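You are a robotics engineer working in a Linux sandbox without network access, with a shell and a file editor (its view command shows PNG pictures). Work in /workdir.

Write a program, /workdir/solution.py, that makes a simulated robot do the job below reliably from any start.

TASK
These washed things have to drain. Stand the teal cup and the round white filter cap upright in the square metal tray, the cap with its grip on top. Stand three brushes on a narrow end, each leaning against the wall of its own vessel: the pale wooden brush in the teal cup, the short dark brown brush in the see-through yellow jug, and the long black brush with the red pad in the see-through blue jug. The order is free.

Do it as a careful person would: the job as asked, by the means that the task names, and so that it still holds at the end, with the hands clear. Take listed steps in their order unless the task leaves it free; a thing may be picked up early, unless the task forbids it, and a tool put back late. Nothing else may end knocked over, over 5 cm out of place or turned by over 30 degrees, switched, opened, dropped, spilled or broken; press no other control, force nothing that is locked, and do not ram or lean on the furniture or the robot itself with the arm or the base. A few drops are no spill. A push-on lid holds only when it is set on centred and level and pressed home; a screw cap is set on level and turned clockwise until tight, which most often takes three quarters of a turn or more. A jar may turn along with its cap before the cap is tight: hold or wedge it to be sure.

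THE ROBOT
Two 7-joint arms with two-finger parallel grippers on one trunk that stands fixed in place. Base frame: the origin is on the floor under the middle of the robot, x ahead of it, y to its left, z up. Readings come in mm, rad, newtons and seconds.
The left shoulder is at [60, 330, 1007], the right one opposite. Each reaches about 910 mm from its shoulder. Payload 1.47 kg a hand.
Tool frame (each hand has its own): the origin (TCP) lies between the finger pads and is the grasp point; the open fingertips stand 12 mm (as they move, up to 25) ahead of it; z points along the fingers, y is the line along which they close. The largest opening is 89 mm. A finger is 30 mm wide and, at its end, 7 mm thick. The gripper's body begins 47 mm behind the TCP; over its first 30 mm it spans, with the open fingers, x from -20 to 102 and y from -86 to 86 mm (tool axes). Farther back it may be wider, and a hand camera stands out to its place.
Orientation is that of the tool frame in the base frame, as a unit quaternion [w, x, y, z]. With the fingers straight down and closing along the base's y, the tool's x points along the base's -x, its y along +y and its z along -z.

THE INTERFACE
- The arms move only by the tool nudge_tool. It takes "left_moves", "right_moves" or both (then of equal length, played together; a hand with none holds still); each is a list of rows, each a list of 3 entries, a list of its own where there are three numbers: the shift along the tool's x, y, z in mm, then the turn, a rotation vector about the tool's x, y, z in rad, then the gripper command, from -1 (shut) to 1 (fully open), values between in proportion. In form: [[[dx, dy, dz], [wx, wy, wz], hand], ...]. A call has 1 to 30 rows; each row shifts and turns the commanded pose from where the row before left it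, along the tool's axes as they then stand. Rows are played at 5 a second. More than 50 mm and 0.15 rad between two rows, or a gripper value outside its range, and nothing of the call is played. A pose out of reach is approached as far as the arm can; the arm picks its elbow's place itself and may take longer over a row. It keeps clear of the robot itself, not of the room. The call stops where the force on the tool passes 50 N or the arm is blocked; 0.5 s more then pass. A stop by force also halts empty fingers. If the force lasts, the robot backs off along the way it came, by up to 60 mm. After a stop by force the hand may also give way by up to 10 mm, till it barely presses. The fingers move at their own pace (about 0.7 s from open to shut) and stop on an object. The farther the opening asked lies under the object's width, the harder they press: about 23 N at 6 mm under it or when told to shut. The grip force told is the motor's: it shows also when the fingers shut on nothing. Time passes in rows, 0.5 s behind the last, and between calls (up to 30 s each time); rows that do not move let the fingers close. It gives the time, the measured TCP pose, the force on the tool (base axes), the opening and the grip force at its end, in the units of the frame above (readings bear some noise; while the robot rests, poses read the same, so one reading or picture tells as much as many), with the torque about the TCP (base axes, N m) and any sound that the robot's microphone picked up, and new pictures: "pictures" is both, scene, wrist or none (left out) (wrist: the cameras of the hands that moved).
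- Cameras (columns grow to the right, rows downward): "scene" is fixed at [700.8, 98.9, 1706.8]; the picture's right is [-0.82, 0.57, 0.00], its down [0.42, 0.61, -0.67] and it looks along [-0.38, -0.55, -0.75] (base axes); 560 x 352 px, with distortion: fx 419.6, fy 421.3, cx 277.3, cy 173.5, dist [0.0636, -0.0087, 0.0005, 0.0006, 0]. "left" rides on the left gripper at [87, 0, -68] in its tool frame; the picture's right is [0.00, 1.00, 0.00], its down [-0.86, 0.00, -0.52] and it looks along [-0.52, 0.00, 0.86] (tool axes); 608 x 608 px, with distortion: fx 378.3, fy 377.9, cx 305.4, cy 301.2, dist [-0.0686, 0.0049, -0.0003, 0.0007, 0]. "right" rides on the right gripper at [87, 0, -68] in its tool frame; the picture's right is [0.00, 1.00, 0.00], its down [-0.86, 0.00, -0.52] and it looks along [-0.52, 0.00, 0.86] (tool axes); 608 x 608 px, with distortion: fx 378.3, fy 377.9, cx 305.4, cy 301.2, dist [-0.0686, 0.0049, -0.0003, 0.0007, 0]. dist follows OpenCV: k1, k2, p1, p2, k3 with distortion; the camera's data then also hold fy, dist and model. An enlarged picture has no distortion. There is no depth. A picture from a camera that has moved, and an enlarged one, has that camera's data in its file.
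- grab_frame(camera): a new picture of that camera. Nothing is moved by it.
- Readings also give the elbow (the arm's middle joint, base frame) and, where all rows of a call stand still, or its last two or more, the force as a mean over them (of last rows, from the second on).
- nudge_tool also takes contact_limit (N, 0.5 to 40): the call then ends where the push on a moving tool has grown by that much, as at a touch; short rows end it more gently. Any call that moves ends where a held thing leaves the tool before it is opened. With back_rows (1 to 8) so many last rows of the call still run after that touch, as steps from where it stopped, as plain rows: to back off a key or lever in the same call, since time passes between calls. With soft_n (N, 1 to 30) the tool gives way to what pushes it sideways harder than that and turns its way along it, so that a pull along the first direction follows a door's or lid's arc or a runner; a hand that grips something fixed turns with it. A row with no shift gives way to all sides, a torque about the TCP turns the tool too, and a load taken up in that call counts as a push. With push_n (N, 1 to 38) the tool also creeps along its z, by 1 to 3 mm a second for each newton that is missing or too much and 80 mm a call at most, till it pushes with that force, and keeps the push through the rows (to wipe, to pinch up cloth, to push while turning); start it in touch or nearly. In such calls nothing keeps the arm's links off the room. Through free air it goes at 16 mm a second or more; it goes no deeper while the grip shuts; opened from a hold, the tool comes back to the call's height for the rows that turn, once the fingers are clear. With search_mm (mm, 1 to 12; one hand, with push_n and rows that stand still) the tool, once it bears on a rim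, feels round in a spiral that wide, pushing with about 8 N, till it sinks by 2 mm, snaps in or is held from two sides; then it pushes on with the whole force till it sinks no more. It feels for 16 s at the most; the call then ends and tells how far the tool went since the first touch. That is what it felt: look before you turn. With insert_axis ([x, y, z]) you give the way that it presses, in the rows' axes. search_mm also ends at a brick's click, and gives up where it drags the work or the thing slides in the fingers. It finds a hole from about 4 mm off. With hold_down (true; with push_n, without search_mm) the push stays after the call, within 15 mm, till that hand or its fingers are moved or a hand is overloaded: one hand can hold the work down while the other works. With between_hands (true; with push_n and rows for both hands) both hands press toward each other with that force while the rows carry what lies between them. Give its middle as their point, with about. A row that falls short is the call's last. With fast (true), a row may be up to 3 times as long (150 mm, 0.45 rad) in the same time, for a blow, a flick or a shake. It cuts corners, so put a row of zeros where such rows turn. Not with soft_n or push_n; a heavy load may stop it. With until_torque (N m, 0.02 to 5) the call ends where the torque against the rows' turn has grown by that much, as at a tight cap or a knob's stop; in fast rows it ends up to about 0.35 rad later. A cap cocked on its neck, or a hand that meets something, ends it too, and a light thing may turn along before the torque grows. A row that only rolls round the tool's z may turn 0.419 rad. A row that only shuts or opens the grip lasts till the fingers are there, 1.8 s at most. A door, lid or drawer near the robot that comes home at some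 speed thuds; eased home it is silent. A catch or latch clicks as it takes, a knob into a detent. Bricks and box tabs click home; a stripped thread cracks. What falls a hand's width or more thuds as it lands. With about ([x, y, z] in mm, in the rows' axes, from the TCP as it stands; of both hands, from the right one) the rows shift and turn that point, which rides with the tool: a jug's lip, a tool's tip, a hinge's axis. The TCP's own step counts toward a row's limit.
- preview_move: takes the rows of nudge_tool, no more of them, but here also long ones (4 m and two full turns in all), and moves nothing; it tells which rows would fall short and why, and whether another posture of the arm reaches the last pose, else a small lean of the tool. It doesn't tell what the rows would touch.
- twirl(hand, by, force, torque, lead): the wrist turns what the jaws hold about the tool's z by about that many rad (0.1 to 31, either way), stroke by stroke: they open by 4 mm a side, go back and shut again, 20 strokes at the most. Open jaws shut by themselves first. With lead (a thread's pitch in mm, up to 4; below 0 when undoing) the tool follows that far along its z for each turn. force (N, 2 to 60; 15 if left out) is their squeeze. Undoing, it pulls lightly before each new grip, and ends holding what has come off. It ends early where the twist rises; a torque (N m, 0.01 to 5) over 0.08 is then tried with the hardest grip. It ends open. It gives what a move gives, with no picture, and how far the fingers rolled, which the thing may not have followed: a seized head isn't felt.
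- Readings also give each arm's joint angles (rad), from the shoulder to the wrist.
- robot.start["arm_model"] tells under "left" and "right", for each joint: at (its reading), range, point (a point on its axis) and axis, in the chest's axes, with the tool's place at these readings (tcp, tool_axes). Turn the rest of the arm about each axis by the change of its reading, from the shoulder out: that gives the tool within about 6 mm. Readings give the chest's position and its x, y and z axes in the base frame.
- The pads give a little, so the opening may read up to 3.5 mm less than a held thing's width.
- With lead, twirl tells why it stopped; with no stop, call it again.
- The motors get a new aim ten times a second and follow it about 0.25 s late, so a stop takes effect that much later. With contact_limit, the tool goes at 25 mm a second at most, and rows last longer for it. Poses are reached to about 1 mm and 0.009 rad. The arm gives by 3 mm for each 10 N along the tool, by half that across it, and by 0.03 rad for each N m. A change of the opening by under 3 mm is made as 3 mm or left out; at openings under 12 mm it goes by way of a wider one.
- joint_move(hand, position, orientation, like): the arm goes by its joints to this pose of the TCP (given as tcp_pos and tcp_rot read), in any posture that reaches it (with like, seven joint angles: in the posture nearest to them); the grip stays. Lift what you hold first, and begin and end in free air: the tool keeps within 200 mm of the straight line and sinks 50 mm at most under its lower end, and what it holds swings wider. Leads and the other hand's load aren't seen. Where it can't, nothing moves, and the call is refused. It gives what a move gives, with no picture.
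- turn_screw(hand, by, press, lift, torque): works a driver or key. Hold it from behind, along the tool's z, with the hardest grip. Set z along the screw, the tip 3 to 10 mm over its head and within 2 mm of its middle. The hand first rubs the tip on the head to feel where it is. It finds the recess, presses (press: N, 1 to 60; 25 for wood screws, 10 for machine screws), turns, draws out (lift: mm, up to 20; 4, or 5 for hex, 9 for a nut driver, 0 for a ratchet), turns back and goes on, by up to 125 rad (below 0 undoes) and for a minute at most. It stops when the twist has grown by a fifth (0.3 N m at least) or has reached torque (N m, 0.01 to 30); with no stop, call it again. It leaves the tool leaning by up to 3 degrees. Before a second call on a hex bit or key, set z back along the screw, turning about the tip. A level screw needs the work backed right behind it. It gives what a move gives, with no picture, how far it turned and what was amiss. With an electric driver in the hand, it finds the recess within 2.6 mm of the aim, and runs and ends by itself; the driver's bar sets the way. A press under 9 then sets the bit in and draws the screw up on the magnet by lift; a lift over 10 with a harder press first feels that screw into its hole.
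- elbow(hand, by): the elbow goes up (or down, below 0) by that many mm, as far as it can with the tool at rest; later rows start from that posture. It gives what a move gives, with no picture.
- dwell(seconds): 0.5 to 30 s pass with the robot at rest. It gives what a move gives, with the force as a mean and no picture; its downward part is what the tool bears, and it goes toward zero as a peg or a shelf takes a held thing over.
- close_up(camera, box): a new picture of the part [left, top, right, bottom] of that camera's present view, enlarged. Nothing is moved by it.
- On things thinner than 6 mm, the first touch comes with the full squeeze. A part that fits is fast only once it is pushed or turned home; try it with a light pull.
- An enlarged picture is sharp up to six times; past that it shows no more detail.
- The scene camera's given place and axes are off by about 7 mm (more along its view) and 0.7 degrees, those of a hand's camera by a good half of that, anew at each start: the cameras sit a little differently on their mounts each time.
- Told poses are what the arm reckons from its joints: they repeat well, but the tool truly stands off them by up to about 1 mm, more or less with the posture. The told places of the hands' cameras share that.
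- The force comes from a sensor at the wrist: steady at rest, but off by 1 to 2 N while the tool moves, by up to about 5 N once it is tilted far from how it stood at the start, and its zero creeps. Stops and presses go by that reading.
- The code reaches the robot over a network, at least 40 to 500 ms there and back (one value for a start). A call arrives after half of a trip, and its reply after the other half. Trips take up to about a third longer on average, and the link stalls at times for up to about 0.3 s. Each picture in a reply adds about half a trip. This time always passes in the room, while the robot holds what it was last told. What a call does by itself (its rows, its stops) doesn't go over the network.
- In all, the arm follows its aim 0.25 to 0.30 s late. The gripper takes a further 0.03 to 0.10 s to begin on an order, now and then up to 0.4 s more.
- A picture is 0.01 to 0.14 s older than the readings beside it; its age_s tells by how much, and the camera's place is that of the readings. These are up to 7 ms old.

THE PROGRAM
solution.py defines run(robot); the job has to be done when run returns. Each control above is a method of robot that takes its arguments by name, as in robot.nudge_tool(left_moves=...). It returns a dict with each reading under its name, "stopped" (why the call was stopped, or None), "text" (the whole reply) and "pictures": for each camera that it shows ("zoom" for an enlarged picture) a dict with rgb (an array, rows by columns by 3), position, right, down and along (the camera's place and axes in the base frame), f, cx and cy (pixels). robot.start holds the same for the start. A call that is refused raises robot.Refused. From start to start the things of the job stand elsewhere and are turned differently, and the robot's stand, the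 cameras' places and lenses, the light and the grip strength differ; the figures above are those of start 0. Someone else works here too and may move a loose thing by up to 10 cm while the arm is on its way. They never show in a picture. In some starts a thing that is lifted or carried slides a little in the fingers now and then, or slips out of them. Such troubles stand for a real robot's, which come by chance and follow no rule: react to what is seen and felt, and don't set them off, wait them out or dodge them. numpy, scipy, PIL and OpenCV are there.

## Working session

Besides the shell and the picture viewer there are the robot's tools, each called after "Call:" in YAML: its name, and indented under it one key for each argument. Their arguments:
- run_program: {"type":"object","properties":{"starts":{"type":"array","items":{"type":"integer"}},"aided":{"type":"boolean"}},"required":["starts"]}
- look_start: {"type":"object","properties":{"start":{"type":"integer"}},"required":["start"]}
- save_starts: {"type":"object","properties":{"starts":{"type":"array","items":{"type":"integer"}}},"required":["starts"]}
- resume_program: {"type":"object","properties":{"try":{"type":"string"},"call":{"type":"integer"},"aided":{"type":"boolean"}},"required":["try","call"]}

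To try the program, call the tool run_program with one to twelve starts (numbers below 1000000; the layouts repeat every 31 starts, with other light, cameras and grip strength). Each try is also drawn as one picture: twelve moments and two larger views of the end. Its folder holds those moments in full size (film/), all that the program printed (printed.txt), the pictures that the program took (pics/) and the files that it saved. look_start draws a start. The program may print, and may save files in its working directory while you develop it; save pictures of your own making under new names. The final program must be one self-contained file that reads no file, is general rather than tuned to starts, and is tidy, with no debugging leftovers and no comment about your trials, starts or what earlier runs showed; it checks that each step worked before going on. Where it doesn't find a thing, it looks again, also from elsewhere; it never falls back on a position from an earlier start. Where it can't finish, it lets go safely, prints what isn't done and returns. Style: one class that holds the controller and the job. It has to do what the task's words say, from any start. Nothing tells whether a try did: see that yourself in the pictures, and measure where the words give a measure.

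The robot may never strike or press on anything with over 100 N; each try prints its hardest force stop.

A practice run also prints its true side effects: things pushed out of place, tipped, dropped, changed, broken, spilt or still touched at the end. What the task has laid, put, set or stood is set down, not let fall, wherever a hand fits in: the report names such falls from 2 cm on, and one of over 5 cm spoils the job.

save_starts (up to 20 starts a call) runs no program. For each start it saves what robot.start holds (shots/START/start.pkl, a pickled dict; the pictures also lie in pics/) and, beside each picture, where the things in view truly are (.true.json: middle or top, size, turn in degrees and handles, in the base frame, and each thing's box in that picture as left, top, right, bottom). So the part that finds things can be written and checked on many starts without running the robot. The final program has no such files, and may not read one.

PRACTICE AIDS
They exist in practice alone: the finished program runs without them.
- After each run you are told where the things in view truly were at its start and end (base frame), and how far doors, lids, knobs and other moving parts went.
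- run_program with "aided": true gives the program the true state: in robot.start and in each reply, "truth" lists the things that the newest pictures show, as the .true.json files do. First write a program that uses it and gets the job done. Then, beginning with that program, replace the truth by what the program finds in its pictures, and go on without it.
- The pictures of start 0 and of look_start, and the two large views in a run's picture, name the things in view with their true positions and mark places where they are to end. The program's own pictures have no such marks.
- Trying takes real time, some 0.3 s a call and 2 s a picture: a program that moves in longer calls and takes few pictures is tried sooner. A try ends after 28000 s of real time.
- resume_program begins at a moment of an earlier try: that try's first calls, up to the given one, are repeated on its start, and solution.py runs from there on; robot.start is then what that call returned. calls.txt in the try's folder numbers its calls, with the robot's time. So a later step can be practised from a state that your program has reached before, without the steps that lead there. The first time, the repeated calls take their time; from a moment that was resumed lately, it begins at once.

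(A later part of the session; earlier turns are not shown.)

```bash
cd /workdir && cat src/10_shapes.py && cat src/50_plan.py
```

```text
"""Stand the washed things up to drain.

Each thing has a small 3D model. The models are matched to the outlines in the
cameras' pictures, which gives the things' poses, the counter's height and the
cameras' mounting errors. Grasps and placings are then chosen among many
candidates by reach and clearance, and every step is checked by sight and touch.

Units are mm and rad. A pose is a 4x4 matrix. A thing's own frame has its origin
in the middle of its foot, x along its length (or toward its handle) and z up.
"""
from collections import Counter
from contextlib import suppress
from itertools import product
from operator import itemgetter
from types import SimpleNamespace as Record

import cv2
import numpy as np
from scipy.spatial import ConvexHull, cKDTree
from scipy.spatial.transform import Rotation

X, Y, Z = np.eye(3)
DEG = np.pi / 180
LEVEL = np.cos(6 * DEG)


# ---------------------------------------------------------------- geometry

def unit(v):
    return v / np.linalg.norm(v, axis=-1, keepdims=True)


def pose(rotation, place):
    T = np.eye(4)
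    T[:3, :3], T[:3, 3] = rotation, place
    return T


def shift(v):
    return pose(np.eye(3), v)


def turn(axis, angle):
    return pose(Rotation.from_rotvec(axis * angle).as_matrix(), 0)


def twist(step):
    """The pose for a shift step[:3] and a rotation vector step[3:]."""
    return pose(Rotation.from_rotvec(step[3:]).as_matrix(), step[:3])


def frame(y, z, place):
    return pose(np.stack([np.cross(y, z), y, z], axis=1), place)


def inverse(T):
    return np.linalg.inv(T)


def carry(T, points):
    """Points moved by a pose, or by each of a stack of poses."""
    moved = points @ np.swapaxes(T[..., :3, :3], -1, -2)
    return moved + (T[:3, 3] if T.ndim == 2 else T[..., None, :3, 3])


def apart(A, B):
    """Distance and angle between two poses."""
    cosine = (np.trace(A[:3, :3].T @ B[:3, :3]) - 1) / 2
    return np.linalg.norm(A[:3, 3] - B[:3, 3]), np.arccos(np.clip(cosine, -1, 1))


def between(A, B, step, angle):
    """Poses on the straight way from A to B, with B but without A."""
    spin = Rotation.from_matrix(A[:3, :3].T @ B[:3, :3]).as_rotvec()
    way = B[:3, 3] - A[:3, 3]
    n = int(np.ceil(max(np.linalg.norm(way) / step, np.linalg.norm(spin) / angle, 1)))
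    return [shift(way * k / n) @ A @ turn(spin, k / n) for k in range(1, n + 1)]


# ------------------------------------------------------------------ shapes

def ring(half_x, half_y, corner, z, at=(0, 0), n=5):
    """Corners of a level rectangle with rounded corners."""
    a = np.linspace(0, np.pi / 2, n)
    quarter = np.c_[half_x - corner * (1 - np.cos(a)), half_y - corner * (1 - np.sin(a))]
    xy = np.vstack([quarter, quarter[::-1] * [-1, 1], -quarter, quarter[::-1] * [1, -1]])
    return np.c_[xy + at, np.full(len(xy), z)]


def disc(radius, z, at=(0, 0)):
    return ring(radius, radius, radius, z, at, n=9)


def block(half_x, half_y, corner, low, high, edge, at=(0, 0)):
    """Corners of a block with rounded upright corners and rounded edges."""
    return np.vstack([ring(half_x - a * edge, half_y - a * edge, max(corner - a * edge, 0.1),
                           z + sign * b * edge, at)
                      for z, sign in ((low, 1), (high, -1)) for a, b in ((0, 1), (0.29, 0.29), (1, 0))])


def box(low, high):
    return np.array(list(product(*zip(low, high))), float)


def rod(a, b, radius):
    """Corners of a round bar that lies in the x-z plane."""
    t = np.linspace(0, 2 * np.pi, 12, endpoint=False)[:, None]
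    circle = radius * (np.cos(t) * unit(np.cross(np.subtract(b, a), Y)) + np.sin(t) * Y)
    return np.vstack([a + circle, b + circle])


def planes(corners):
    return np.unique(ConvexHull(corners).equations.round(3), axis=0)


def beyond(faces, points):
    """How far each point lies outside each of the planes."""
    return points @ faces[:, :3].T + faces[:, 3]


def part(corners, colour=None, kind="solid"):
    """A convex part: 'solid', 'open' at the top, 'clear' and open, or a mere 'line'.

    Its outline is looked for in the pictures unless colour is None.
    """
    corners = np.vstack(corners)
    return Record(corners=corners, colour=colour, kind=kind,
                  planes=planes(corners) if kind in ("solid", "open") else None)


def skin(corners, step, lid=True):
    """Points spread over the surface of a convex body."""
    hull, points = ConvexHull(corners), []
    for triangle, plane in zip(corners[hull.simplices], hull.equations):
        if lid or plane[2] < 0.99:
            n = int(np.linalg.norm(triangle - np.roll(triangle, 1, 0), axis=1).max() / step * 1.5) + 1
            a, b = np.triu_indices(n + 1)
            points.append(np.c_[a, b - a, n - b] @ triangle / n)
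    return thin(np.vstack(points), step)


def thin(points, step):
    cells = np.floor(points / step).astype(np.int64) @ [1 << 40, 1 << 20, 1]
    return points[np.unique(cells, return_index=True)[1]]


def model(parts, inside=None, symmetry=1, step=2.5, wrapped=False):
    """A thing: its parts, its hollow, and points for clearance checks on it or on its convex hull."""
    thing = Record(parts=parts, symmetry=symmetry, corners=np.vstack([p.corners for p in parts]))
    points = [skin(p.corners, step, p.kind == "solid") for p in parts if p.kind != "line"]
    if wrapped:
        points = [skin(thing.corners, step), thing.corners]
    if inside is not None:
        inside = np.vstack(inside)
        points.append(skin(inside, step, lid=False))
        thing.walls = planes(inside)[abs(planes(inside)[:, 2]) < 0.9]
        thing.floor, thing.rim = inside[:, 2].min(), inside[:, 2].max()
    thing.points = np.vstack(points)
    thing.coarse = thin(thing.points, 7)
    low, high = thing.points.min(0), thing.points.max(0)
    thing.middle, thing.radius = (low + high) / 2, np.linalg.norm(high - low) / 2
    return thing


def short_brush(half, colour):
    return model([part(block(half, 18, 11, 18, 42, 5), colour),
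                  part(box([8 - half, -11.5, 0], [half - 8, 11.5, 19]))], symmetry=2, wrapped=True)


def jug(foot, top, height, reach, low, high, colour):
    return model([part([disc(foot, 0), disc(top, height)], "clear " + colour, "clear"),
                  part(disc(top, height), "any", "line"),
                  part(rod([reach - 2, 0, low + 5], [reach, 0, high - 5], 5.3), colour),
                  part(rod([top - 1, 0, high], [reach - 5, 0, high], 5.3), colour),
                  part(rod([foot + 2, 0, low], [reach - 7, 0, low], 5.3), colour)],
                 inside=[disc(foot - 2, 4), disc(top - 2, height)])


def pump_bottle(y, colour):
    return [part([ring(45, 57, 36, 0, (0, y)), ring(48, 60, 39, 8, (0, y)), ring(48, 60, 39, 146, (0, y)),
                  ring(43, 54, 36, 158, (0, y)), disc(14, 176, (0, y))], colour),
            part(box([-18, y - 18, 176], [18, y + 18, 234])),
            part(box([-124, y - 7, 203], [0, y + 7, 230]))]


def column(x, y, radius, height):
    return part([disc(radius, 0, (x, y)), disc(radius, height, (x, y))])


CUP, CAP, TRAY = "teal cup", "filter cap", "metal tray"
PALE, BROWN, LONG = "pale wooden brush", "dark brown brush", "long black brush"
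YELLOW, BLUE, ROOM = "yellow jug", "blue jug", "row of pump bottles"

MODELS = {
    CUP: model([part([ring(61, 37.5, 17, 0, n=3), ring(66.5, 42, 20, 66, n=3)], "teal", "open"),
                part(ring(63, 38.5, 17, 66, n=3), "any", "line")],
               inside=[ring(57.5, 34, 14, 4, n=3), ring(63, 38.5, 17, 66, n=3)], symmetry=2),
    CAP: model([part([disc(29, 0), disc(29, 13)], "white"),
                part(block(26, 5, 2, 12, 37.5, 1.2), "white")], symmetry=2),
    TRAY: model([part([ring(98, 98, 15, 0), ring(99, 99, 18.5, 44)], "any", "open"),
                 part(ring(98, 98, 17.5, 44), "any", "line")],
                inside=[ring(95, 95, 14, 4), ring(97, 97, 17, 44)], symmetry=4, step=3.5),
    PALE: short_brush(60, "tan"),
    BROWN: short_brush(50, "brown"),
    LONG: model([part([block(63.5, 29.5, 14, 0, 17.5, 3, (-59, 0)), block(3, 11, 3, 0, 17.5, 2, (15, 0))], "black"),
                 part(block(56, 11, 7, 0, 17, 2.6, (66, 0)), "black"),
                 part(box([-114, -24.5, 17], [-12, 24.5, 20]), "red")], wrapped=True),
    YELLOW: jug(38.5, 44, 100, 77, 25, 87, "yellow"),
    BLUE: jug(43.5, 49.5, 115, 84, 28, 100, "blue"),
}

# What else stands on the counter, seen from the middle pump bottle; x points to the wall.
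MODELS[ROOM] = model(
    pump_bottle(180, "blue") + pump_bottle(0, "pink") + pump_bottle(-180, "any")
    + [column(-261, -351, 36, 55), column(19, -381, 46, 215), column(-102, -441, 46, 215),
       column(-221, -522, 46, 215), column(-391, -564, 46, 215), column(-165, 547, 56, 120),
       part(box([-250, 535, 0], [-200, 570, 115])), part(box([-175, 535, 150], [-145, 620, 270])),
       part(box([-310, 610, 0], [-20, 850, 310]))], step=7)
COUNTER_EDGE, BACK_WALL = -477, 115
CUPBOARD_FRONT, CUPBOARD_BOTTOM = -245, 590

WORK_MIDDLE, WORK_HALF = np.array([-270, 100, 0]), (230, 460)  # the free part of the counter

VESSEL = {CUP: TRAY, CAP: TRAY, PALE: CUP, BROWN: YELLOW, LONG: BLUE}

# Ways to lean a brush: toward which wall of its vessel, with which side, by how many degrees, and a cost.
LEANS = {PALE: ((Y, -Z, 14, 0), (Y, Z, 22, 2), (Y, Y, 20, 3), (Y, -Y, 20, 3), (X, -Z, 14, 2)),
         BROWN: ((X, -Z, 15, 0), (X, Z, 22, 2), (X, Y, 20, 3), (X, -Y, 20, 3)),
         LONG: ((X, -Z, 13, 0), (X, Z, 13, 0.2))}

# The other faces that a fallen thing may lie on, as turns in degrees.
FACES = {CUP: (86 * X, 180 * X), CAP: (134 * X, 95 * Y), LONG: (180 * X,),
         PALE: (90 * X, 180 * X), BROWN: (90 * X, 180 * X)}

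# Ways to lay a thing down: its roll at rest, and its tilt from that when it is let go.
LAYINGS = {CUP: [(0, tilt * X) for tilt in (0, 30, -30)],
           CAP: [(0, 40 * axis) for axis in (0 * X, X, -X, Y, -Y)],
           PALE: [(roll, 0 * X) for roll in (0, 90, -90, 180)],
           BROWN: [(roll, 0 * X) for roll in (0, 90, -90, 180)],
           LONG: [(roll, 0 * X) for roll in (0, 180)]}

TRUST = 0.05  # the weight of one outline point; their errors are far from independent
PLAIN = 0.5  # a match that leaves no doubt
SEEN = 0.3  # the least match at which a thing counts as seen
GLIMPSED = 0.15  # the least match that confirms a thing where it is expected


# -------------------------------------------------------------------- hand

HANDS = ("left", "right")
OPEN = 89.0
HOVER = 14  # from this height over its seat, a thing is lowered by feel

# How far a camera's told place (mm) and axes (rad) may be off.
MOUNT_ERROR = {"scene": np.array([7, 7, 12, 0.012, 0.012, 0.012]),
               **{hand: np.array([4, 4, 6, 0.007, 0.007, 0.007]) for hand in HANDS}}


def fingertip(opening):
    """How far the fingertips stand ahead of the TCP."""
    return np.sqrt(55 ** 2 - max(opening / 2 - 9, 0) ** 2) - 30


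def hand_balls(opening):
    """Balls (x, y, z, radius, wanted clearance) that fill the gripper, in the tool frame."""
    tip, y = fingertip(opening), opening / 2
    hinge = np.array([0, y + 10, tip - 46])
    knuckle = np.array([0, np.interp(opening, [0, 49, 89], [47, 66, 79]),
                        np.interp(opening, [0, 49, 89], [-46, -54, -67])])
    side = [(x, y + 3.5, tip - z, 3.5, 3) for x in np.linspace(-13, 13, 5) for z in np.linspace(3, 37, 6)]
    side += [(x, y + 6.5, tip - z, 6, 3) for x in (-3.5, 3.5) for z in (14, 22, 30, 38)]
    side += [(*(hinge + [x, 0, 0]), 7, 4) for x in (-8, 0, 8)]
    side += [(*(hinge + (knuckle - hinge) * k), 9, 6) for k in (0.3, 0.55, 0.8, 1)]
    side += [(0, knuckle[1] - 14, knuckle[2] - 12, 9, 6), (-8, y, tip - 58, 8, 5), (8, y, tip - 58, 8, 5)]
    side += [(x, y, -59, 13, 7) for x in (-9, 9) for y in (9, 24, 39)]
    side += [(0, 12, -78, 26, 9), (0, 30, -78, 26, 9), (0, 25, -103, 31, 10), (0, 19, -128, 37, 10)]
    side = np.array(side)
    middle = [(0, 0, z, 43, 12) for z in (-160, -190, -220, -255)]
    middle += [(91, 0, -80, 20, 10), (72, 0, -100, 9, 8), (55, 0, -112, 9, 8),
               (-45, 0, -100, 23, 8), (0, -45, -165, 14, 10)]
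    return np.vstack([side, side * [1, -1, 1, 1, 1], middle])
    # ------------------------------------------------------------ planning

    @staticmethod
    def grasps(name):
        """Ways to hold a thing: the tool's pose in the thing's frame, the width held, and a cost."""
        found = []

        def add(place, closing, down, tilts, width, reach, cost=0.0):
            """The fingertips' middle passes place by reach; tilts turn about the closing line."""
            for tilt, side, k in product(tilts, (1, -1), range(MODELS[name].symmetry)):
                z = carry(turn(closing, tilt * DEG), down)
                past = reach(abs(tilt) * DEG) if callable(reach) else reach
                tool = frame(side * closing, z, place + z * (past - fingertip(width)))
                found.append(Record(tool=turn(Z, k * np.pi) @ tool, width=width, cost=cost + abs(tilt) / 200))

        if name == CUP:
            for normal, half, tilts, cost in ((Y, 39.5, range(-45, 46, 15), 0), (X, 64, range(-45, 46, 15), 0.8)):
                closing = unit(normal - 0.07 * Z)
                add(half * normal + 54 * Z, closing, -unit(Z + 0.07 * normal), tilts, 3.5, 15, cost)
        elif name == CAP:
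            for tilts, cost in ((range(-40, 41, 10), 0), ((-70, -55, 55, 70), 3)):
                add(27 * Z, Y, -Z, tilts, 10, lambda t: (10.5 - 16 * np.sin(t)) / np.cos(t), cost)
            add(30 * Z - 26 * X, Y, X, [0], 10, 20, 3)  # this and the next two are for a cap that has tipped over
            add(6.5 * Z, X, Y, range(-60, 61, 15), 58, 7, 3)
            add(6.5 * Z - 29 * Y, Z, Y, (-20, 0, 20), 13, 18, 3)
        elif name == LONG:
            for (x, cost), down in product(((55, 0), (80, 0.3), (105, 1)), (-Z, Z)):
                add(np.array([x, 0, 8.5]) - 5 * down, Y, down, range(-45, 46, 15), 61.5 - 0.3 * x,
                    lambda t: (10 - 16 * np.sin(t)) / np.cos(t), cost)
        else:
            half = MODELS[name].points[:, 0].max()
            for closing, down, width, axis, extra in ((Y, -Z, 36, 31 * Z, 0), (Y, Z, 36, 18 * Z, 1),
                                                      (Z, Y, 42, 21 * Z - 6 * Y, 1), (Z, -Y, 42, 21 * Z + 6 * Y, 1)):
                inward = -np.cross(closing, down)[0] * np.arange(25, 66, 10)
                for inset, cost in ((4, 1.0), (10, 0.4), (15, 0), (22, 0)):
                    add(axis + (half - inset) * X, closing, down, inward, width, 13, cost + extra)
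                for x in (0, 22):
                    add(axis + x * X, closing, down, (-15, 0, 15), width, 14, 3 + extra)
        return found

    @staticmethod
    def play_in(name, T, direction):
        """How far a thing, posed by T in its vessel's frame, can shift back and forth in it."""
        vessel = MODELS[VESSEL[name]]
        points = carry(T, MODELS[name].points)
        points = points[points[:, 2] < vessel.rim]
        spare = -beyond(vessel.walls, points).max(0)
        rate = vessel.walls[:, :3] @ direction
        return (spare[rate < -0.3] / rate[rate < -0.3]).max(), (spare[rate > 0.3] / rate[rate > 0.3]).min()

    def seats(self, name):
        """Ways to put a thing in its vessel: its poses above, inside and at rest, and a cost."""
        return self.leaning_seats(name) if name in LEANS else self.tray_seats(name)

    def leaning_seats(self, name):
        """The brush goes in clear of the walls and then up to one; the cup's it nudges, to be sure of touching."""
        vessel, thing, found = MODELS[VESSEL[name]], MODELS[name], []
        tree, height = self.obstacles(None, [name, VESSEL[name]]), vessel.rim - vessel.floor
        step, nudge = (180, 2.5) if VESSEL[name] == CUP else (15, -1)
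        for toward, side, lean, cost in LEANS[name]:
            on_end = frame(toward, Z, 0) @ frame(side, X, 0).T @ shift(-thing.middle)
            rest = turn(np.cross(Z, toward), lean * DEG) @ on_end
            rest = shift((vessel.floor - carry(rest, thing.points)[:, 2].min()) * Z) @ rest
            back, forth = self.play_in(name, rest, toward)
            if forth - back < 4:
                continue
            inside = shift(max((back + forth) / 2, forth - 6) * toward + HOVER * Z) @ rest
            above = shift((height + 10) * Z + 0.4 * height * np.tan(lean * DEG) * toward) @ inside
            way = np.array([above, inside, shift((forth + nudge) * toward) @ rest])
            top = carry(way[2], thing.points[thing.points[:, 0].argmax()]) + 25 * toward
            for spin, k in product(range(0, 360, step), range(thing.symmetry)):
                place = self.at[VESSEL[name]] @ turn(Z, spin * DEG)
                crowding = max(60 - tree.query(carry(place, top))[0], 0) / 15
                found.append(Record(way=place @ way @ turn(Z, k * np.pi), cost=cost + crowding))
        return found

    def from_shoulder(self, place):
        """The level way from the nearer shoulder to place."""
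        return min(((place - arm.shoulder)[:2] for arm in self.arms.values()), key=np.linalg.norm)

    def tray_seats(self, name):
        """Places that leave the other thing room within reach. The cup is best with a long side toward the arm."""
        tray, other, found = MODELS[TRAY], CAP if name == CUP else CUP, []
        taken = inverse(self.at[TRAY]) @ self.at[other] if self.is_in(other) else None
        caps = np.array(list(product((-56, 56), (-56, 56), [0]))) if taken is None else taken[None, :3, 3]
        stretch = np.array([np.linalg.norm(self.from_shoulder(place)) for place in carry(self.at[TRAY], caps)])

        def gaps(cup, places):
            """The gaps between the cup and a cap at each of these places."""
            offsets = abs(carry(inverse(cup), places))[:, :2] - [47, 22]
            return np.linalg.norm(np.maximum(offsets, 0), axis=1) - 20 - 29

        for x, y, spin in product(range(-56, 57, 14), range(-56, 57, 14), range(0, 360, 30 if name == CAP else 15)):
            T = shift([x, y, tray.floor]) @ turn(Z, spin * DEG)
            spare = -beyond(tray.walls, carry(T, MODELS[name].parts[0].corners)).max()
            if name == CUP:
                clear = gaps(T, caps) > (17 if taken is None else 7)
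            else:
                clear = max(abs(x), abs(y)) > 41 if taken is None else gaps(taken, T[None, :3, 3]) > 7
            if spare < 7 or not np.any(clear):
                continue
            rest, cost = self.at[TRAY] @ T, max(14 - spare, 0) / 10
            if name == CUP:
                way = self.from_shoulder(rest[:3, 3])
                cost += np.linalg.norm(way) / 120 + 1.5 * (unit(way) @ rest[:2, 0]) ** 2
                cost += max(stretch[clear].min() - 770, 0) / 25
            found.append(Record(way=np.array([shift(up * Z) @ rest for up in (tray.rim + 26, HOVER, 0)]), cost=cost))
        return found

    def is_in(self, name, vessel=None):
        """Whether a thing reaches down to the floor of a vessel, by default its own."""
        vessel = vessel or VESSEL.get(name)
        if name not in self.at or vessel not in self.at:
            return False
        points = carry(inverse(self.at[vessel]) @ self.at[name], MODELS[name].coarse)
        low = points[points[:, 2] < MODELS[vessel].floor + 12]
        return len(low) > 0 and beyond(MODELS[vessel].walls, low).max() < 8

    def judge(self, hand, tools, room):
        """Postures along each row of tool poses and the row's cost, given the gripper's room on it."""
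        tree = self.obstacles(hand)
        q, ok = self.postures(hand, tools[:, 0])
        chain = [q]
        for k in range(1, tools.shape[1]):
            q, reached = self.solve(hand, tools[:, k], q)
            ok &= reached
            chain.append(q)
        chain = np.stack(chain, 1)
        room = np.minimum(room, self.arm_room(tree, hand, chain.reshape(-1, 7)).reshape(len(q), -1).min(1))
        cost = self.strain(chain).max(1) + 0.3 * abs(np.diff(chain, axis=1)).max(2).sum(1)
        cost += 2.5 * np.maximum(1 - room, 0) + 0.5 * np.maximum(3 - room, 0)
        return chain, np.where(ok & (room > 0.15), cost, np.inf)

    def misses(self, name):
        """The earlier tries after which a thing still lies as it did."""
        return [t for t in self.tries if t.name == name and self.differ(name, t.pose, self.at[name]) < 7]

    def takings(self, name, hand):
        """The grasps by which a hand can take a thing as it lies, each with its way in and up."""
        everything, others, found = self.obstacles(hand), self.obstacles(hand, [name]), []
        lift = MODELS[VESSEL[name]].rim + 15 if self.is_in(name) else 45
        for grasp in self.grasps(name):
            tool = self.at[name] @ grasp.tool
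            if tool[2, 2] > -0.2 or self.reach_left(hand, tool) < 5:
                continue
            options = []
            for spare, rise in product((26, 16, 9), (0, 1)):
                back = unit(rise * Z - tool[:3, 2])
                tools = np.array([shift(back * d) @ tool for d in (75, 55, 40, 28, 18, 9, 0)])
                opening = grasp.width + spare
                room = self.hand_room(everything, tools, opening).min()
                options.append((min(room, 3) + spare / 15 - 0.1 * rise, room, opening, tools[0]))
            _, room, opening, before = max(options, key=itemgetter(0))
            if room > 0.15 and self.hand_room(others, tool, grasp.width) > 0.15:
                found.append(Record(**vars(grasp), hand=hand, opening=opening, room=room,
                                    tools=np.array([before, tool, shift(lift * Z) @ tool])))
        if found:
            chains, costs = self.judge(hand, np.array([t.tools for t in found]), np.array([t.room for t in found]))
            for taking, chain, cost in zip(found, chains, costs):
                offsets = [apart(taking.tools[1], miss.tool) for miss in self.misses(name)]
                cost += 1.5 * sum(distance < 12 and angle < 0.15 for distance, angle in offsets)
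                taking.postures, taking.cost = chain, taking.cost + cost
        return [taking for taking in found if np.isfinite(taking.cost)]

    def placing(self, name, holds, seats, vessel):
        """The best pair of one hand's hold and a seat, with the tool's way in and out, or None."""
        if not holds or not seats:
            return None
        hand, ways = holds[0].hand, np.array([seat.way for seat in seats])
        tree, others = self.obstacles(hand, [name]), self.obstacles(hand, [name, vessel])
        sweep = np.array([[way[0], shift((way[0] - way[1])[:3, 3] / 2) @ way[1], way[1], way[2]] for way in ways])
        free = np.minimum(self.load_room(others, name, shift(30 * Z) @ sweep[:, 2:]).min(1),
                          self.load_room(others, name, sweep[:, :2]).min(1))
        seat_cost = [seat.cost for seat in seats] + np.where(free > 0.6, 0.5 * np.maximum(3 - free, 0), np.inf)
        tools = sweep[None] @ np.array([hold.tool for hold in holds])[:, None, None]
        reach = self.reach_left(hand, tools).min(2)
        base = np.array([hold.cost for hold in holds])[:, None] + seat_cost
        lowest = self.at[vessel][2, 3] + MODELS[vessel].rim - 25 if vessel else self.table
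        hopeless = (reach < 4) | (tools[:, :, 3, 2, 3] < lowest) | (tools[:, :, 3, 2, 2] > 0.3)
        for h, hold in enumerate(holds):
            balls = hand_balls(hold.width)
            hopeless[h] |= (carry(tools[h, :, 3], balls[:, :3])[..., 2] - balls[:, 3]).min(1) < self.table
        guess = np.where(hopeless, np.inf, base + np.maximum(45 - reach, 0) / 20)
        order = np.argsort(guess, axis=None)[:min(np.isfinite(guess).sum(), 1500)]
        best = None
        for first in range(0, len(order), 150):
            pairs = np.transpose(np.unravel_index(order[first:first + 150], guess.shape))
            if best and best.cost < guess[tuple(pairs[0])] + 1:
                break
            rows, rooms, kept = [], [], []
            for h, s in pairs:
                hold, way = holds[h], tools[h, s]
                room = self.hand_room(tree, way[1:], hold.width).min()
                if room < 0.15:
                    continue
                backs = [unit(rise * Z - way[3, :3, 2]) for rise in (0, 1)]
                leaving = np.array([[shift(back * d) @ way[3] for d in (0, 10, 22, 36, 60)] for back in backs])
                away = self.hand_room(tree, leaving, hold.width + 9).min(1)
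                rooms.append(min(room, away.max() + 0.3))
                rows.append([way[0], way[2], way[3], leaving[away.argmax(), -1]])
                kept.append((h, s))
            if not kept:
                continue
            chains, costs = self.judge(hand, np.array(rows), np.array(rooms))
            for (h, s), row, chain, cost in zip(kept, rows, chains, costs):
                cost += base[h, s] + 0.08 * abs(chain[0] - holds[h].postures[-1]).sum()
                if np.isfinite(cost) and (best is None or cost < best.cost):
                    best = Record(hold=holds[h], seat=seats[s], vessel=vessel, tools=np.array(row),
                                  postures=chain, cost=cost)
        return best

    @staticmethod
    def cheapest(plans):
        return min(filter(None, plans), key=lambda plan: plan.cost, default=None)

    def plan(self, name):
        """The best way to take a thing such that it can then be put in its vessel, or None."""
        seats = self.seats(name)
        return self.cheapest(self.placing(name, self.takings(name, hand), seats, VESSEL[name]) for hand in HANDS)

    def counter_seats(self, name):
        """Free places on the counter; those cost least where a thing lies handy to be taken again."""
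        thing, tree, found = MODELS[name], self.obstacles(None, [name]), []
        here = carry(self.at[name], thing.middle)
        for x, y in product(np.arange(COUNTER_EDGE + thing.radius + 15, -150, 30), range(-250, 451, 30)):
            place = carry(self.at[ROOM], np.array([x, y, 0]))
            room = tree.query(place + 20 * Z)[0] - thing.radius
            way = self.from_shoulder(place)
            cost = max(60 - room, 0) / 25 + abs(np.linalg.norm(way) - 540) / 120 + np.linalg.norm(place - here) / 300
            if room < 5:
                continue
            for spin, (roll, tilt) in product(range(0, 360, 30), LAYINGS[name]):
                settled = self.laid(name, turn(Z, np.arctan2(way[1], way[0]) + spin * DEG) @ turn(X, roll * DEG), place)
                rest = self.laid(name, settled @ turn(tilt, DEG), place)
                found.append(Record(way=np.array([shift(up * Z) @ rest for up in (50, HOVER, 0)]),
                                    cost=cost + 1.5 * abs(np.sin(spin * DEG)) + 0.5 * (roll != 0) + 2 * tilt.any(),
                                    settled=settled))
        return found

    def detour(self, name):
        """A way to lay a thing down elsewhere on the counter such that a plan exists from there, or None."""
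        takings, seats, here = [self.takings(name, hand) for hand in HANDS], self.counter_seats(name), self.at[name]
        for _ in range(10):
            move = self.cheapest(self.placing(name, holds, seats, None) for holds in takings)
            if move is None:
                break
            self.at[name] = move.seat.settled
            onward, self.at[name] = self.plan(name), here
            if onward:
                return move
            offsets = [apart(seat.way[2], move.seat.way[2]) for seat in seats]
            seats = [seat for seat, (distance, angle) in zip(seats, offsets) if distance > 70 or 0.3 < angle < 2.8]
        return None
```

```bash
cd /workdir && cat src/20_pictures.py src/30_arm.py
```

```text
# ---------------------------------------------------------------- pictures

# Hue and its spread in degrees, then the ranges of saturation and of lightness against the counter's.
COLOURS = {
    "teal": (176, 18, 0.3, 9, -9, 9), "red": (5, 24, 0.6, 9, -9, 9), "pink": (15, 30, 0.14, 0.6, -0.5, 9),
    "tan": (-63, 18, 0.2, 0.8, -1.6, 9), "brown": (-35, 18, 0.25, 0.75, -9, 0),
    "yellow": (-80, 12, 0.5, 9, -9, 9), "clear yellow": (-69, 18, 0.09, 0.5, -9, 0.3),
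    "blue": (132, 18, 0.45, 9, -9, 9), "clear blue": (120, 30, 0.07, 0.5, -9, 0.1),
    "white": (0, 360, -1, 0.12, -0.6, 9), "black": (0, 360, -1, 0.25, -9, -0.75),
}


def camera_pose(picture):
    axes = np.stack([picture["right"], picture["down"], picture["along"]], axis=1)
    return pose(Rotation.from_matrix(axes).as_matrix(), picture["position"])


def chroma(rgb):
    """Red and blue against green, and lightness, all as logarithms."""
    light = np.log(cv2.GaussianBlur(rgb.astype("f4"), (0, 0), 1) + 12)
    return light[..., ::2] - light[..., 1:2], light.mean(2)


def colour_cast(picture):
    tint, light = chroma(picture["rgb"])
    return np.median(tint[(light > np.median(light) - 0.2) & (picture["rgb"].max(2) < 250)], axis=0)


def make_view(picture, camera, cast):
    """A picture without distortion and colour cast, with its edges."""
    rgb, f, centre = picture["rgb"], picture["f"], np.array([picture["cx"], picture["cy"]])
    free = np.ones(rgb.shape[:2], "u1")
    if "dist" in picture:
        lens, ideal = (np.array([[f, 0, centre[0]], [0, fy, centre[1]], [0, 0, 1]]) for fy in (picture["fy"], f))
        rgb, free = (cv2.undistort(image, lens, np.array(picture["dist"]), None, ideal) for image in (rgb, free))
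    free = cv2.erode(free, np.ones((11, 11)), borderValue=0)
    smooth = np.log(cv2.GaussianBlur(rgb.astype("f4"), (0, 0), 0.8) + 20)
    dx, dy = (cv2.Scharr(smooth, -1, *order, scale=1 / 16) for order in ((1, 0), (0, 1)))
    tint, light = chroma(rgb)
    tint -= cast
    return Record(camera=camera, told=camera_pose(picture), f=f, centre=centre, free=free, colours={},
                  edges=np.dstack([(dx * dx).sum(2), (dx * dy).sum(2), (dy * dy).sum(2)]),
                  hue=np.arctan2(tint[..., 1], tint[..., 0]) / DEG, saturation=np.linalg.norm(tint, axis=2),
                  light=light - np.percentile(light, 60))


def colour_map(view, colour):
    """How well each pixel fits a colour, from 0 to 255."""
    if colour not in view.colours:
        hue, spread, dull, vivid, dark, bright = COLOURS[colour]
        margins = ((spread - abs((view.hue - hue + 180) % 360 - 180)) / 12,
                   (view.saturation - dull) / (0.5 * abs(dull)), (vivid - view.saturation) / (0.5 * vivid),
                   (view.light - dark) / 0.4, (bright - view.light) / 0.4)
        view.colours[colour] = (255 * np.clip(0.7 + np.minimum.reduce(margins), 0, 1)).astype("u1")
    return view.colours[colour]


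def project(view, points):
    """Pixels of points that are given in the camera's frame."""
    return view.f * points[..., :2] / np.maximum(points[..., 2:], 1) + view.centre


def sample(image, pixels):
    return cv2.remap(image, np.asarray(pixels, "f4"), None, cv2.INTER_LINEAR)


def evidence(view, colour, pixels, normals, scale):
    """How much the pixels look like the edge of a thing of that colour, and the edge's strength."""
    xx, xy, yy = np.moveaxis(sample(view.edges, pixels), -1, 0)
    nx, ny = np.moveaxis(normals.astype("f4"), -1, 0)
    across = np.maximum(xx * nx * nx + 2 * xy * nx * ny + yy * ny * ny, 0)
    likeness = across ** 2 / (xx + yy + 0.06 ** 2) / (xx + yy + 1e-9)
    if colour in COLOURS:
        aside = ((2 + scale) * normals).astype("f4")
        inner, outer = (sample(colour_map(view, colour), pixels + side * aside) / np.float32(255) for side in (-1, 1))
        if colour == "white":  # in the shade it is grey, but still lighter than what lies round it
            lighter = sample(view.light, pixels - aside) - sample(view.light, pixels + aside)
            outer = 1.5 * np.clip(1 - lighter / 0.2, 0, 1)
        likeness *= (0.1 + 0.9 * inner) * (1 - 0.6 * outer)
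    return likeness, np.sqrt(across)


def outline(thing, T, step):
    """Points along the outlines of a thing that T poses in a camera's frame, their normals and parts."""
    found = [(np.zeros((0, 3)), np.zeros((0, 2)), np.zeros(0, int))]
    for index, piece in enumerate(thing.parts):
        corners = carry(T, piece.corners)
        if piece.colour is None or corners[:, 2].min() < 15:
            continue
        flat = corners[:, :2] / corners[:, 2:] * corners[:, 2].mean()
        start = cv2.convexHull(flat.astype("f4"), returnPoints=False)[:, 0]
        end = np.roll(start, -1)
        sides = flat[end] - flat[start]
        lengths = np.linalg.norm(sides, axis=1) + 1e-9
        ends = np.cumsum(lengths)
        along = np.arange(step / 2, ends[-1], step)
        k = np.searchsorted(ends, along)
        share = ((ends[k] - along) / lengths[k])[:, None]
        found.append((corners[start[k]] * share + corners[end[k]] * (1 - share),
                      sides[k, ::-1] * [1, -1] / lengths[k, None], np.full(len(k), index)))
    return [np.concatenate(column) for column in zip(*found)]


def hidden(thing, T, points):
    """Which of the points in a camera's frame lie behind a thing that T poses in it."""
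    middle, rays = carry(T, thing.middle), unit(points)
    near = np.flatnonzero(np.linalg.norm(np.cross(rays, middle), axis=1) < thing.radius)
    behind, back = np.zeros(len(points), bool), inverse(T)
    points = carry(back, points[near])
    for piece in thing.parts:
        if piece.planes is None or not len(near):
            continue
        height = beyond(piece.planes, points) + 0.7
        rate = (back[:3, 3] - points) @ piece.planes[:, :3].T
        crossing = -height / np.where(abs(rate) < 1e-9, 1e-9, rate)
        enter, exits = np.where(rate < 0, crossing, -9).max(1), np.where(rate >= 0, crossing, 9)
        through = (enter < exits.min(1)) & (exits.min(1) > 0) & (enter < 1)
        if piece.kind == "open":
            through &= (enter > 0) | (piece.planes[exits.argmin(1), 2] < 0.99)
        behind[near] |= through
    return behind


def in_sight(view, back, points, poses):
    """Which points in a camera's frame show in its view; back takes the things' poses to that frame."""
    keep = sample(view.free, project(view, points)[None])[0] > 0 if len(points) else np.zeros(0, bool)
    for name, T in poses.items():
        if keep.any():
            keep[keep] = ~hidden(MODELS[name], back @ T, points[keep])
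    return keep


def edge_offsets(view, thing, points, normals, parts, reach):
    """For outline points, the offset in pixels to the likeliest edge within reach mm, and its likeness."""
    scale = view.f / points[:, 2].mean()
    span = int(max(3, reach * scale))
    offsets = np.arange(-span - 1, span + 2)
    pixels = project(view, points)[:, None] + offsets[:, None] * normals[:, None]
    likeness, strength = np.zeros((2, len(points), len(offsets)))
    for index in np.unique(parts):
        own = parts == index
        likeness[own], strength[own] = evidence(view, thing.parts[index].colour, pixels[own], normals[own, None], scale)
    before, at, after = strength[:, :-2], strength[:, 1:-1], strength[:, 2:]
    likeness = likeness[:, 1:-1] * (at >= before) * (at >= after)
    best = np.arange(len(points)), (likeness * at ** 0.25 * np.exp(-0.5 * (offsets[1:-1] / span) ** 2)).argmax(1)
    finer = 0.5 * (after - before)[best] / np.maximum((2 * at - before - after)[best], 1e-6)
    return offsets[1:-1][best[1]] + np.clip(finer, -1, 1), likeness[best], scale


def vote(view, thing, poses, shifts, slack):
    """For every pose and shift in a camera's frame: the support that its outline has, and the share in view."""
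    support, shown = np.zeros((2, len(poses), len(shifts)))
    middles = carry(poses, thing.middle[None]) + shifts
    sizes = view.f * (thing.radius + slack) / np.maximum(middles[..., 2:], 40)
    size = np.array(view.free.shape[::-1])
    low, high = project(view, middles) - 1.5 * sizes, project(view, middles) + 1.5 * sizes
    inside = ((low < size) & (high > 0)).all(2) & (middles[..., 2] > 0)
    if not inside.any():
        return support, shown
    scale = view.f / max(np.median(middles[inside][:, 2]), 80)
    stride = 2 if scale < 2 else 3
    low, high = np.maximum(low[inside].min(0), 0).astype(int), np.minimum(high[inside].max(0), size).astype(int) + 1
    grid = np.dstack(np.meshgrid(*(np.arange(a, b, stride, dtype="f4") for a, b in zip(low, high))))
    free, kernel = sample(view.free, grid), np.ones([2 * int(slack * scale / stride) + 1] * 2, "u1")
    colours, maps = sorted({piece.colour for piece in thing.parts} - {None}), []
    for colour in colours:
        layers = np.array([cv2.dilate(evidence(view, colour, grid, normal, scale)[0], kernel)
                           for normal in np.exp(1j * np.pi / 8 * np.arange(16)).view(float).reshape(16, 2)])
        maps.extend((layers - 0.6 * layers.mean(0)) * free)
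    maps = np.array(maps)
    first = np.array([16 * colours.index(piece.colour) if piece.colour else 0 for piece in thing.parts])
    for k in np.flatnonzero(inside.any(1)):
        points, normals, parts = outline(thing, poses[k], 1.2 * slack + 2)
        pixels = (project(view, points + shifts[inside[k], None]) - low) / stride + 0.5
        u, v = (np.clip(pixels[..., n].astype(int), 0, free.shape[1 - n] - 1) for n in (0, 1))
        facing = np.round(np.arctan2(normals[:, 1], normals[:, 0]) * 8 / np.pi).astype(int) % 16
        support[k, inside[k]] = maps[first[parts] + facing, v, u].sum(1) / max(len(points), 1)
        shown[k, inside[k]] = free[v, u].sum(1) / max(len(points), 1)
    return support, shown


# --------------------------------------------------------------------- job

class Drainer:
    """Looks, plans and moves till the five things stand where they can drain."""

    def __init__(self, robot):
        self.robot = robot
        self.state = robot.start
        self.arms = {hand: self.read_arm(hand) for hand in HANDS}
        self.grip = {hand: OPEN for hand in HANDS}  # the opening asked of each hand
        self.mounts = {camera: np.zeros(6) for camera in ("scene", *HANDS)}  # the cameras' errors
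        self.table = 900.0  # the counter's height, till it is measured
        self.at = {}        # the pose of each thing that has been found
        self.load = None    # the thing in a hand: name, hand, width, pose in the tool frame, and riders in it
        self.tries = []     # the grasps tried so far: the thing's name and pose, and the tool's pose
        self.casts = {camera: colour_cast(self.state["pictures"][camera]) for camera in self.mounts}
        self.scene = self.view(self.state["pictures"]["scene"], "scene")

    # ---------------------------------------------------------- kinematics

    def read_arm(self, hand):
        told = self.state["arm_model"][hand]
        chest = pose(np.array(self.state["chest axes"]).T, self.state["chest position"])
        axes = unit(np.array(told["axis"]) @ chest[:3, :3].T)
        points = carry(chest, np.array(told["point"]))
        tool = Rotation.from_matrix(np.array(told["tool_axes"]).T).as_matrix()
        low, high = np.array(told["range"]).T
        eye = inverse(self.tool(hand)) @ camera_pose(self.state["pictures"][hand])
        return Record(zero=np.array(told["at"]), low=low, high=high, axes=axes, points=points, eye=eye,
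                      cross=np.array([np.cross(np.eye(3), a) for a in axes]),
                      tool=chest @ pose(tool, told["tcp"]), shoulder=points[0])

    def tool(self, hand):
        w, x, y, z = self.state[hand + "_tcp_rot"]
        return pose(Rotation.from_quat([x, y, z, w]).as_matrix(), self.state[hand + "_tcp_pos"])

    def joints(self, hand):
        return np.array(self.state[hand + "_joint angles"])

    def width(self, hand):
        return self.state[hand + "_gripper_width"]

    def forward(self, hand, q):
        """Tool poses, joint points and joint axes for rows of joint angles."""
        arm, q = self.arms[hand], np.atleast_2d(q)
        T, points, axes = np.tile(np.eye(4), (len(q), 1, 1)), [], []
        for j in range(7):
            points.append(T[:, :3, :3] @ arm.points[j] + T[:, :3, 3])
            axes.append(T[:, :3, :3] @ arm.axes[j])
            angle, K = (q[:, j] - arm.zero[j])[:, None, None], arm.cross[j]
            T[:, :3, :3] = T[:, :3, :3] @ (np.eye(3) + np.sin(angle) * K + (1 - np.cos(angle)) * (K @ K))
            T[:, :3, 3] = points[-1] - T[:, :3, :3] @ arm.points[j]
        return T @ arm.tool, np.stack(points, 1), np.stack(axes, 1)

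    def solve(self, hand, goals, q, steps=14, tidy=False):
        """Joint angles near q for the goals, and whether they reach; tidy keeps the elbow up."""
        arm = self.arms[hand]
        q = np.broadcast_to(q, (len(goals), 7)).copy()
        low, high = arm.low + 0.12, arm.high - 0.12
        low[3], high[3], low[5] = 0.62, 2.8, -1.35
        for k in range(steps + 1):
            T, points, axes = self.forward(hand, q)
            spin = Rotation.from_matrix(goals[:, :3, :3] @ T[:, :3, :3].transpose(0, 2, 1)).as_rotvec()
            error = np.hstack([(goals[:, :3, 3] - T[:, :3, 3]) / 300, spin])
            if k == steps:
                return q, np.linalg.norm(error, axis=1) < 0.004
            J = np.concatenate([np.cross(axes, T[:, None, :3, 3] - points) / 300, axes], axis=2)
            wish = np.zeros_like(q)
            if k < steps - 4:
                wish = 0.5 * (np.clip(q, low + 0.25, high - 0.25) - q)
                wish[:, 2] -= 0.3 * tidy * q[:, 2]
            rest = error - np.einsum("nj,njk->nk", wish, J)
            gram = J.transpose(0, 2, 1) @ J + 0.001 * np.eye(6)
            step = wish + (J @ np.linalg.solve(gram, rest[..., None]))[..., 0]
            q += step * np.minimum(1, 0.5 / (abs(step).max(1, keepdims=True) + 1e-9))
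            if tidy and k < steps // 2:
                q[:, 6] = (q[:, 6] + np.pi) % (2 * np.pi) - np.pi
                q[:, :6] = np.clip(q[:, :6], low[:6], high[:6])
            else:
                q = np.clip(q, low, high)

    def postures(self, hand, goals):
        """The easiest posture for each goal, and whether there is one."""
        arm = self.arms[hand]
        way = goals[:, :3, 3] - 200 * goals[:, :3, 2] - arm.shoulder
        wrists = np.array([[0, 1.2], [0, -0.3], [1.2, 0.9], [-1.2, 0.9]])
        q = np.zeros((len(goals), len(wrists), 7))
        q[..., 0] = arm.axes[0, 2] * np.arctan2(way[:, 1], way[:, 0])[:, None]
        q[..., 1], q[..., 3], q[..., 4:6] = 0.2, 1.4, wrists
        q, goals = q.reshape(-1, 7), np.repeat(goals, len(wrists), axis=0)
        T, _, axes = self.forward(hand, q)
        roll = np.einsum("nij,nik->njk", T[:, :3, :3], goals[:, :3, :3])
        q[:, 6] = (np.arctan2(roll[:, 1, 0] - roll[:, 0, 1], roll[:, 0, 0] + roll[:, 1, 1])
                   * np.sign((axes[:, 6] * T[:, :3, 2]).sum(1)))
        q, ok = self.solve(hand, goals, q, steps=22, tidy=True)
        best = (self.strain(q) + 99 * ~ok).reshape(-1, len(wrists)).argmin(1)
        best += np.arange(len(best)) * len(wrists)
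        return q[best], ok[best]

    @staticmethod
    def strain(q):
        """How awkward a posture is: stretched, folded, twisted or near a joint's end."""
        def over(value, limit):
            return np.maximum(value - limit, 0)
        return (4 * over(1.0, q[..., 3]) + 2 * over(q[..., 3], 2.4) + 0.3 * abs(q[..., 2])
                + 1.5 * over(abs(q[..., 2]), 1.0) + 0.1 * abs(q[..., 4]) + over(abs(q[..., 4]), 1.9)
                + 2 * over(-q[..., 5], 1.0) + 0.05 * abs(q[..., 6]) + 2 * over(abs(q[..., 6]), 2.5))

    def reach_left(self, hand, goals):
        """A quick upper bound on how much farther the arm could stretch at the goals."""
        way = goals[..., :3, 3] - 247 * goals[..., :3, 2] - self.arms[hand].shoulder
        along = (way * goals[..., :3, 2]).sum(-1)
        across = np.sqrt(np.maximum((way ** 2).sum(-1) - along ** 2, 0))
        return 649 - np.hypot(along, across - 76)

    # ----------------------------------------------------------- clearance

    def carried(self):
        return [self.load.name, *self.load.riders] if self.load else []

    def obstacles(self, hand, without=()):
        """Points on what a hand has to keep clear of: the things that it doesn't hold, and the other arm."""
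        without = [*without, *self.carried()]
        points = [carry(T, MODELS[name].points) for name, T in self.at.items() if name not in without]
        if hand:
            centres, radii = self.body(HANDS[1 - HANDS.index(hand)])
            sphere = unit(skin(box([-1] * 3, [1] * 3), 0.45))
            points.append(thin(np.vstack(centres[:, None] + (radii[:, None, None] + 20) * sphere), 15))
        return cKDTree(np.vstack(points), balanced_tree=False, compact_nodes=False)

    def gaps(self, tree, centres, radii):
        """Free room round each ball, up to about 30 mm."""
        radii = np.broadcast_to(radii, centres.shape[:-1])
        distance = centres[..., 2] - self.table
        for group, bound in ((radii < 15, 45), (radii >= 15, 115)):
            near = tree.query(centres[group], distance_upper_bound=bound)[0]
            distance[group] = np.minimum(distance[group], np.minimum(near, bound))
        if ROOM in self.at:
            depth, _, height = np.moveaxis(carry(inverse(self.at[ROOM]), centres), -1, 0)
            cupboard = np.maximum(CUPBOARD_FRONT - depth, CUPBOARD_BOTTOM - height)
            distance = np.minimum(distance, np.minimum(BACK_WALL - depth, cupboard))
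        return distance - radii

    def hand_room(self, tree, tools, opening):
        """For each tool pose, the gripper's least clearance as a share of what is wanted."""
        balls = hand_balls(opening)
        return (self.gaps(tree, carry(tools, balls[:, :3]), balls[:, 3]) / balls[:, 4]).min(-1)

    def arm_balls(self, hand, q):
        _, points, axes = self.forward(hand, q)
        wrist, elbow = points[:, 5], points[:, 3]
        back = axes[:, 4] * np.sign(((elbow - wrist) * axes[:, 4]).sum(1, keepdims=True))
        centres = [wrist, wrist + 48 * axes[:, 5], wrist - 48 * axes[:, 5], elbow]
        centres += [wrist + back * d for d in (70, 140, 210, 280)]
        return np.stack(centres, 1), np.array([48, 44, 44, 65, 62, 55, 55, 60])

    def body(self, hand):
        """The centres and radii of balls that fill an arm and its hand as they stand."""
        balls, (centres, radii) = hand_balls(self.width(hand)), self.arm_balls(hand, self.joints(hand))
        return np.vstack([carry(self.tool(hand), balls[:, :3]), centres[0]]), np.r_[balls[:, 3], radii]

    def arm_room(self, tree, hand, q):
        return self.gaps(tree, *self.arm_balls(hand, q)).min(-1) / 15

    def load_room(self, tree, name, poses):
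        return self.gaps(tree, carry(poses, MODELS[name].coarse), 2).min(-1) / 6

    # -------------------------------------------------------------- moving

    def play(self, hand, poses, still=1, **options):
        """Lead the tool through the poses. Returns None, or why it stopped on the way."""
        command = 2 * self.grip[hand] / OPEN - 1
        poses = list(poses)
        poses += (poses[-1:] or [self.tool(hand)]) * still
        while poses:
            rows, last = [], self.tool(hand)
            while poses and len(rows) < 30:
                way = between(last, poses[0], 48, 0.145)
                if len(way) == 1:
                    poses.pop(0)
                step, last = inverse(last) @ way[0], way[0]
                rows.append([step[:3, 3].tolist(), Rotation.from_matrix(step[:3, :3]).as_rotvec().tolist(), command])
            self.state = self.robot.nudge_tool(**{hand + "_moves": rows}, **options)
            if self.load:
                T = self.at[self.load.name] = self.tool(self.load.hand) @ self.load.pose
                self.at.update({name: T @ within for name, within in self.load.riders.items()})
            if self.state["stopped"]:
                return self.state["stopped"]
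        return None

    def line(self, hand, *goals, step=25, **options):
        poses = [self.tool(hand)]
        for goal in goals:
            poses += between(poses[-1], goal, step, step / 200)
        return self.play(hand, poses[1:], **options)

    def set_grip(self, hand, opening):
        self.grip[hand] = opening
        self.play(hand, [], still=2)

    def route(self, hand, goal):
        """A way from here to the posture goal: its tool poses, and how far it is from being clear."""
        tree, start = self.obstacles(hand), self.joints(hand)
        ends = self.forward(hand, [start, goal])[0]
        inward = unit((self.arms[hand].shoulder - ends[:, :3, 3]) * [1, 1, 0])
        options = list(product((0, 50, 100, 160, 230), (0, 70, 160, 280)))
        vias = []
        for q, T, back in zip((start, goal), ends, inward):
            raised = np.array([shift(up * Z + far * back) @ T for up, far in options])
            reached, ok = self.solve(hand, raised, q, steps=20)
            vias.append([(up + far, via) for (up, far), via, good in zip(options, reached, ok) if good] or [(0, q)])
        load = self.load if self.load and self.load.hand == hand else None
        opening = self.width(hand) if load else max(self.width(hand), self.grip[hand])

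        def room(q):
            tools = self.forward(hand, q)[0]
            least = np.minimum(self.hand_room(tree, tools, opening), self.arm_room(tree, hand, q))
            return np.minimum(least, self.load_room(tree, load.name, tools @ load.pose)) if load else least

        def leg(a, b):
            n = int(abs(b - a) @ [45, 45, 25, 35, 18, 20, 12]) + 2
            return np.linspace(a, b, min(n, 60))

        def shortfall(q, ease_from=()):
            """Missing clearance along q; near the route's own ends less is asked."""
            places, wanted = self.forward(hand, q)[0][:, :3, 3], np.full(len(q), 3.0)
            for k in ease_from:
                away = np.linalg.norm(places - ends[k, :3, 3], axis=1)
                wanted = np.minimum(wanted, at_ends[k] - 0.3 + away / 45)
            return np.maximum(wanted - room(q), 0).max()

        at_ends = room(np.array([start, goal]))
        outs = [(shortfall(leg(start, via), (0, 1)), far, via) for far, via in vias[0]]
        ins = [(shortfall(leg(via, goal), (0, 1)), far, via) for far, via in vias[1]]
        pairs = sorted(product(outs, ins), key=lambda p: 600 * max(p[0][0], p[1][0]) + p[0][1] + p[1][1])
        best = (np.inf,)
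        for (bad_out, _, a), (bad_in, _, b) in pairs[:90]:
            if max(bad_out, bad_in) < best[0]:
                bad = max(bad_out, bad_in, shortfall(leg(a, b), (0, 1)))
                if bad < best[0]:
                    best = (bad, a, b)
            if best[0] < 0.05:
                break
        bad, a, b = best
        return self.forward(hand, np.vstack([leg(start, a), leg(a, b), leg(b, goal)]))[0], bad

    def travel(self, hand, goal, posture):
        """Go round the obstacles to the tool pose goal. Returns None, or why it didn't get there."""
        tools, bad = self.route(hand, posture)
        if bad > 2.2:
            return "no clear way"
        poses, step = [self.tool(hand)], 45 if self.load is None else 36
        for T, after in zip(tools, [*tools[1:], goal]):
            distance, angle = apart(poses[-1], after)
            if distance > step or angle > 0.14:
                poses.append(T)
        stop = self.play(hand, poses[1:] + [goal], still=2)
        distance, angle = apart(self.tool(hand), goal)
        if stop is None and (distance > 8 or angle > 0.05):
            return "the arm fell short"
        return stop

    def park(self, hand):
        """Take the empty hand to its rest in front of its shoulder, clear of the work, and untwist the arm."""
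        goal = frame(-Y, -Z, self.arms[hand].shoulder * [1, 1, 0] + [270, 0, self.table + 330])
        posture = self.postures(hand, goal[None])[0][0]
        distance, angle = apart(self.tool(hand), goal)
        if (distance > 20 or angle > 0.1) and self.travel(hand, goal, posture):
            rise = np.clip(goal[2, 3] - self.tool(hand)[2, 3], 0, 120)
            self.line(hand, shift(rise * Z) @ self.tool(hand), contact_limit=8)
            self.travel(hand, goal, posture)
        if abs(self.joints(hand) - posture).max() > 0.25 and apart(self.tool(hand), goal)[0] < 120:
            x, y, z, w = Rotation.from_matrix(goal[:3, :3]).as_quat().tolist()
            with suppress(self.robot.Refused):
                self.state = self.robot.joint_move(hand=hand, position=goal[:3, 3].tolist(),
                                                   orientation=[w, x, y, z], like=posture.tolist())
```

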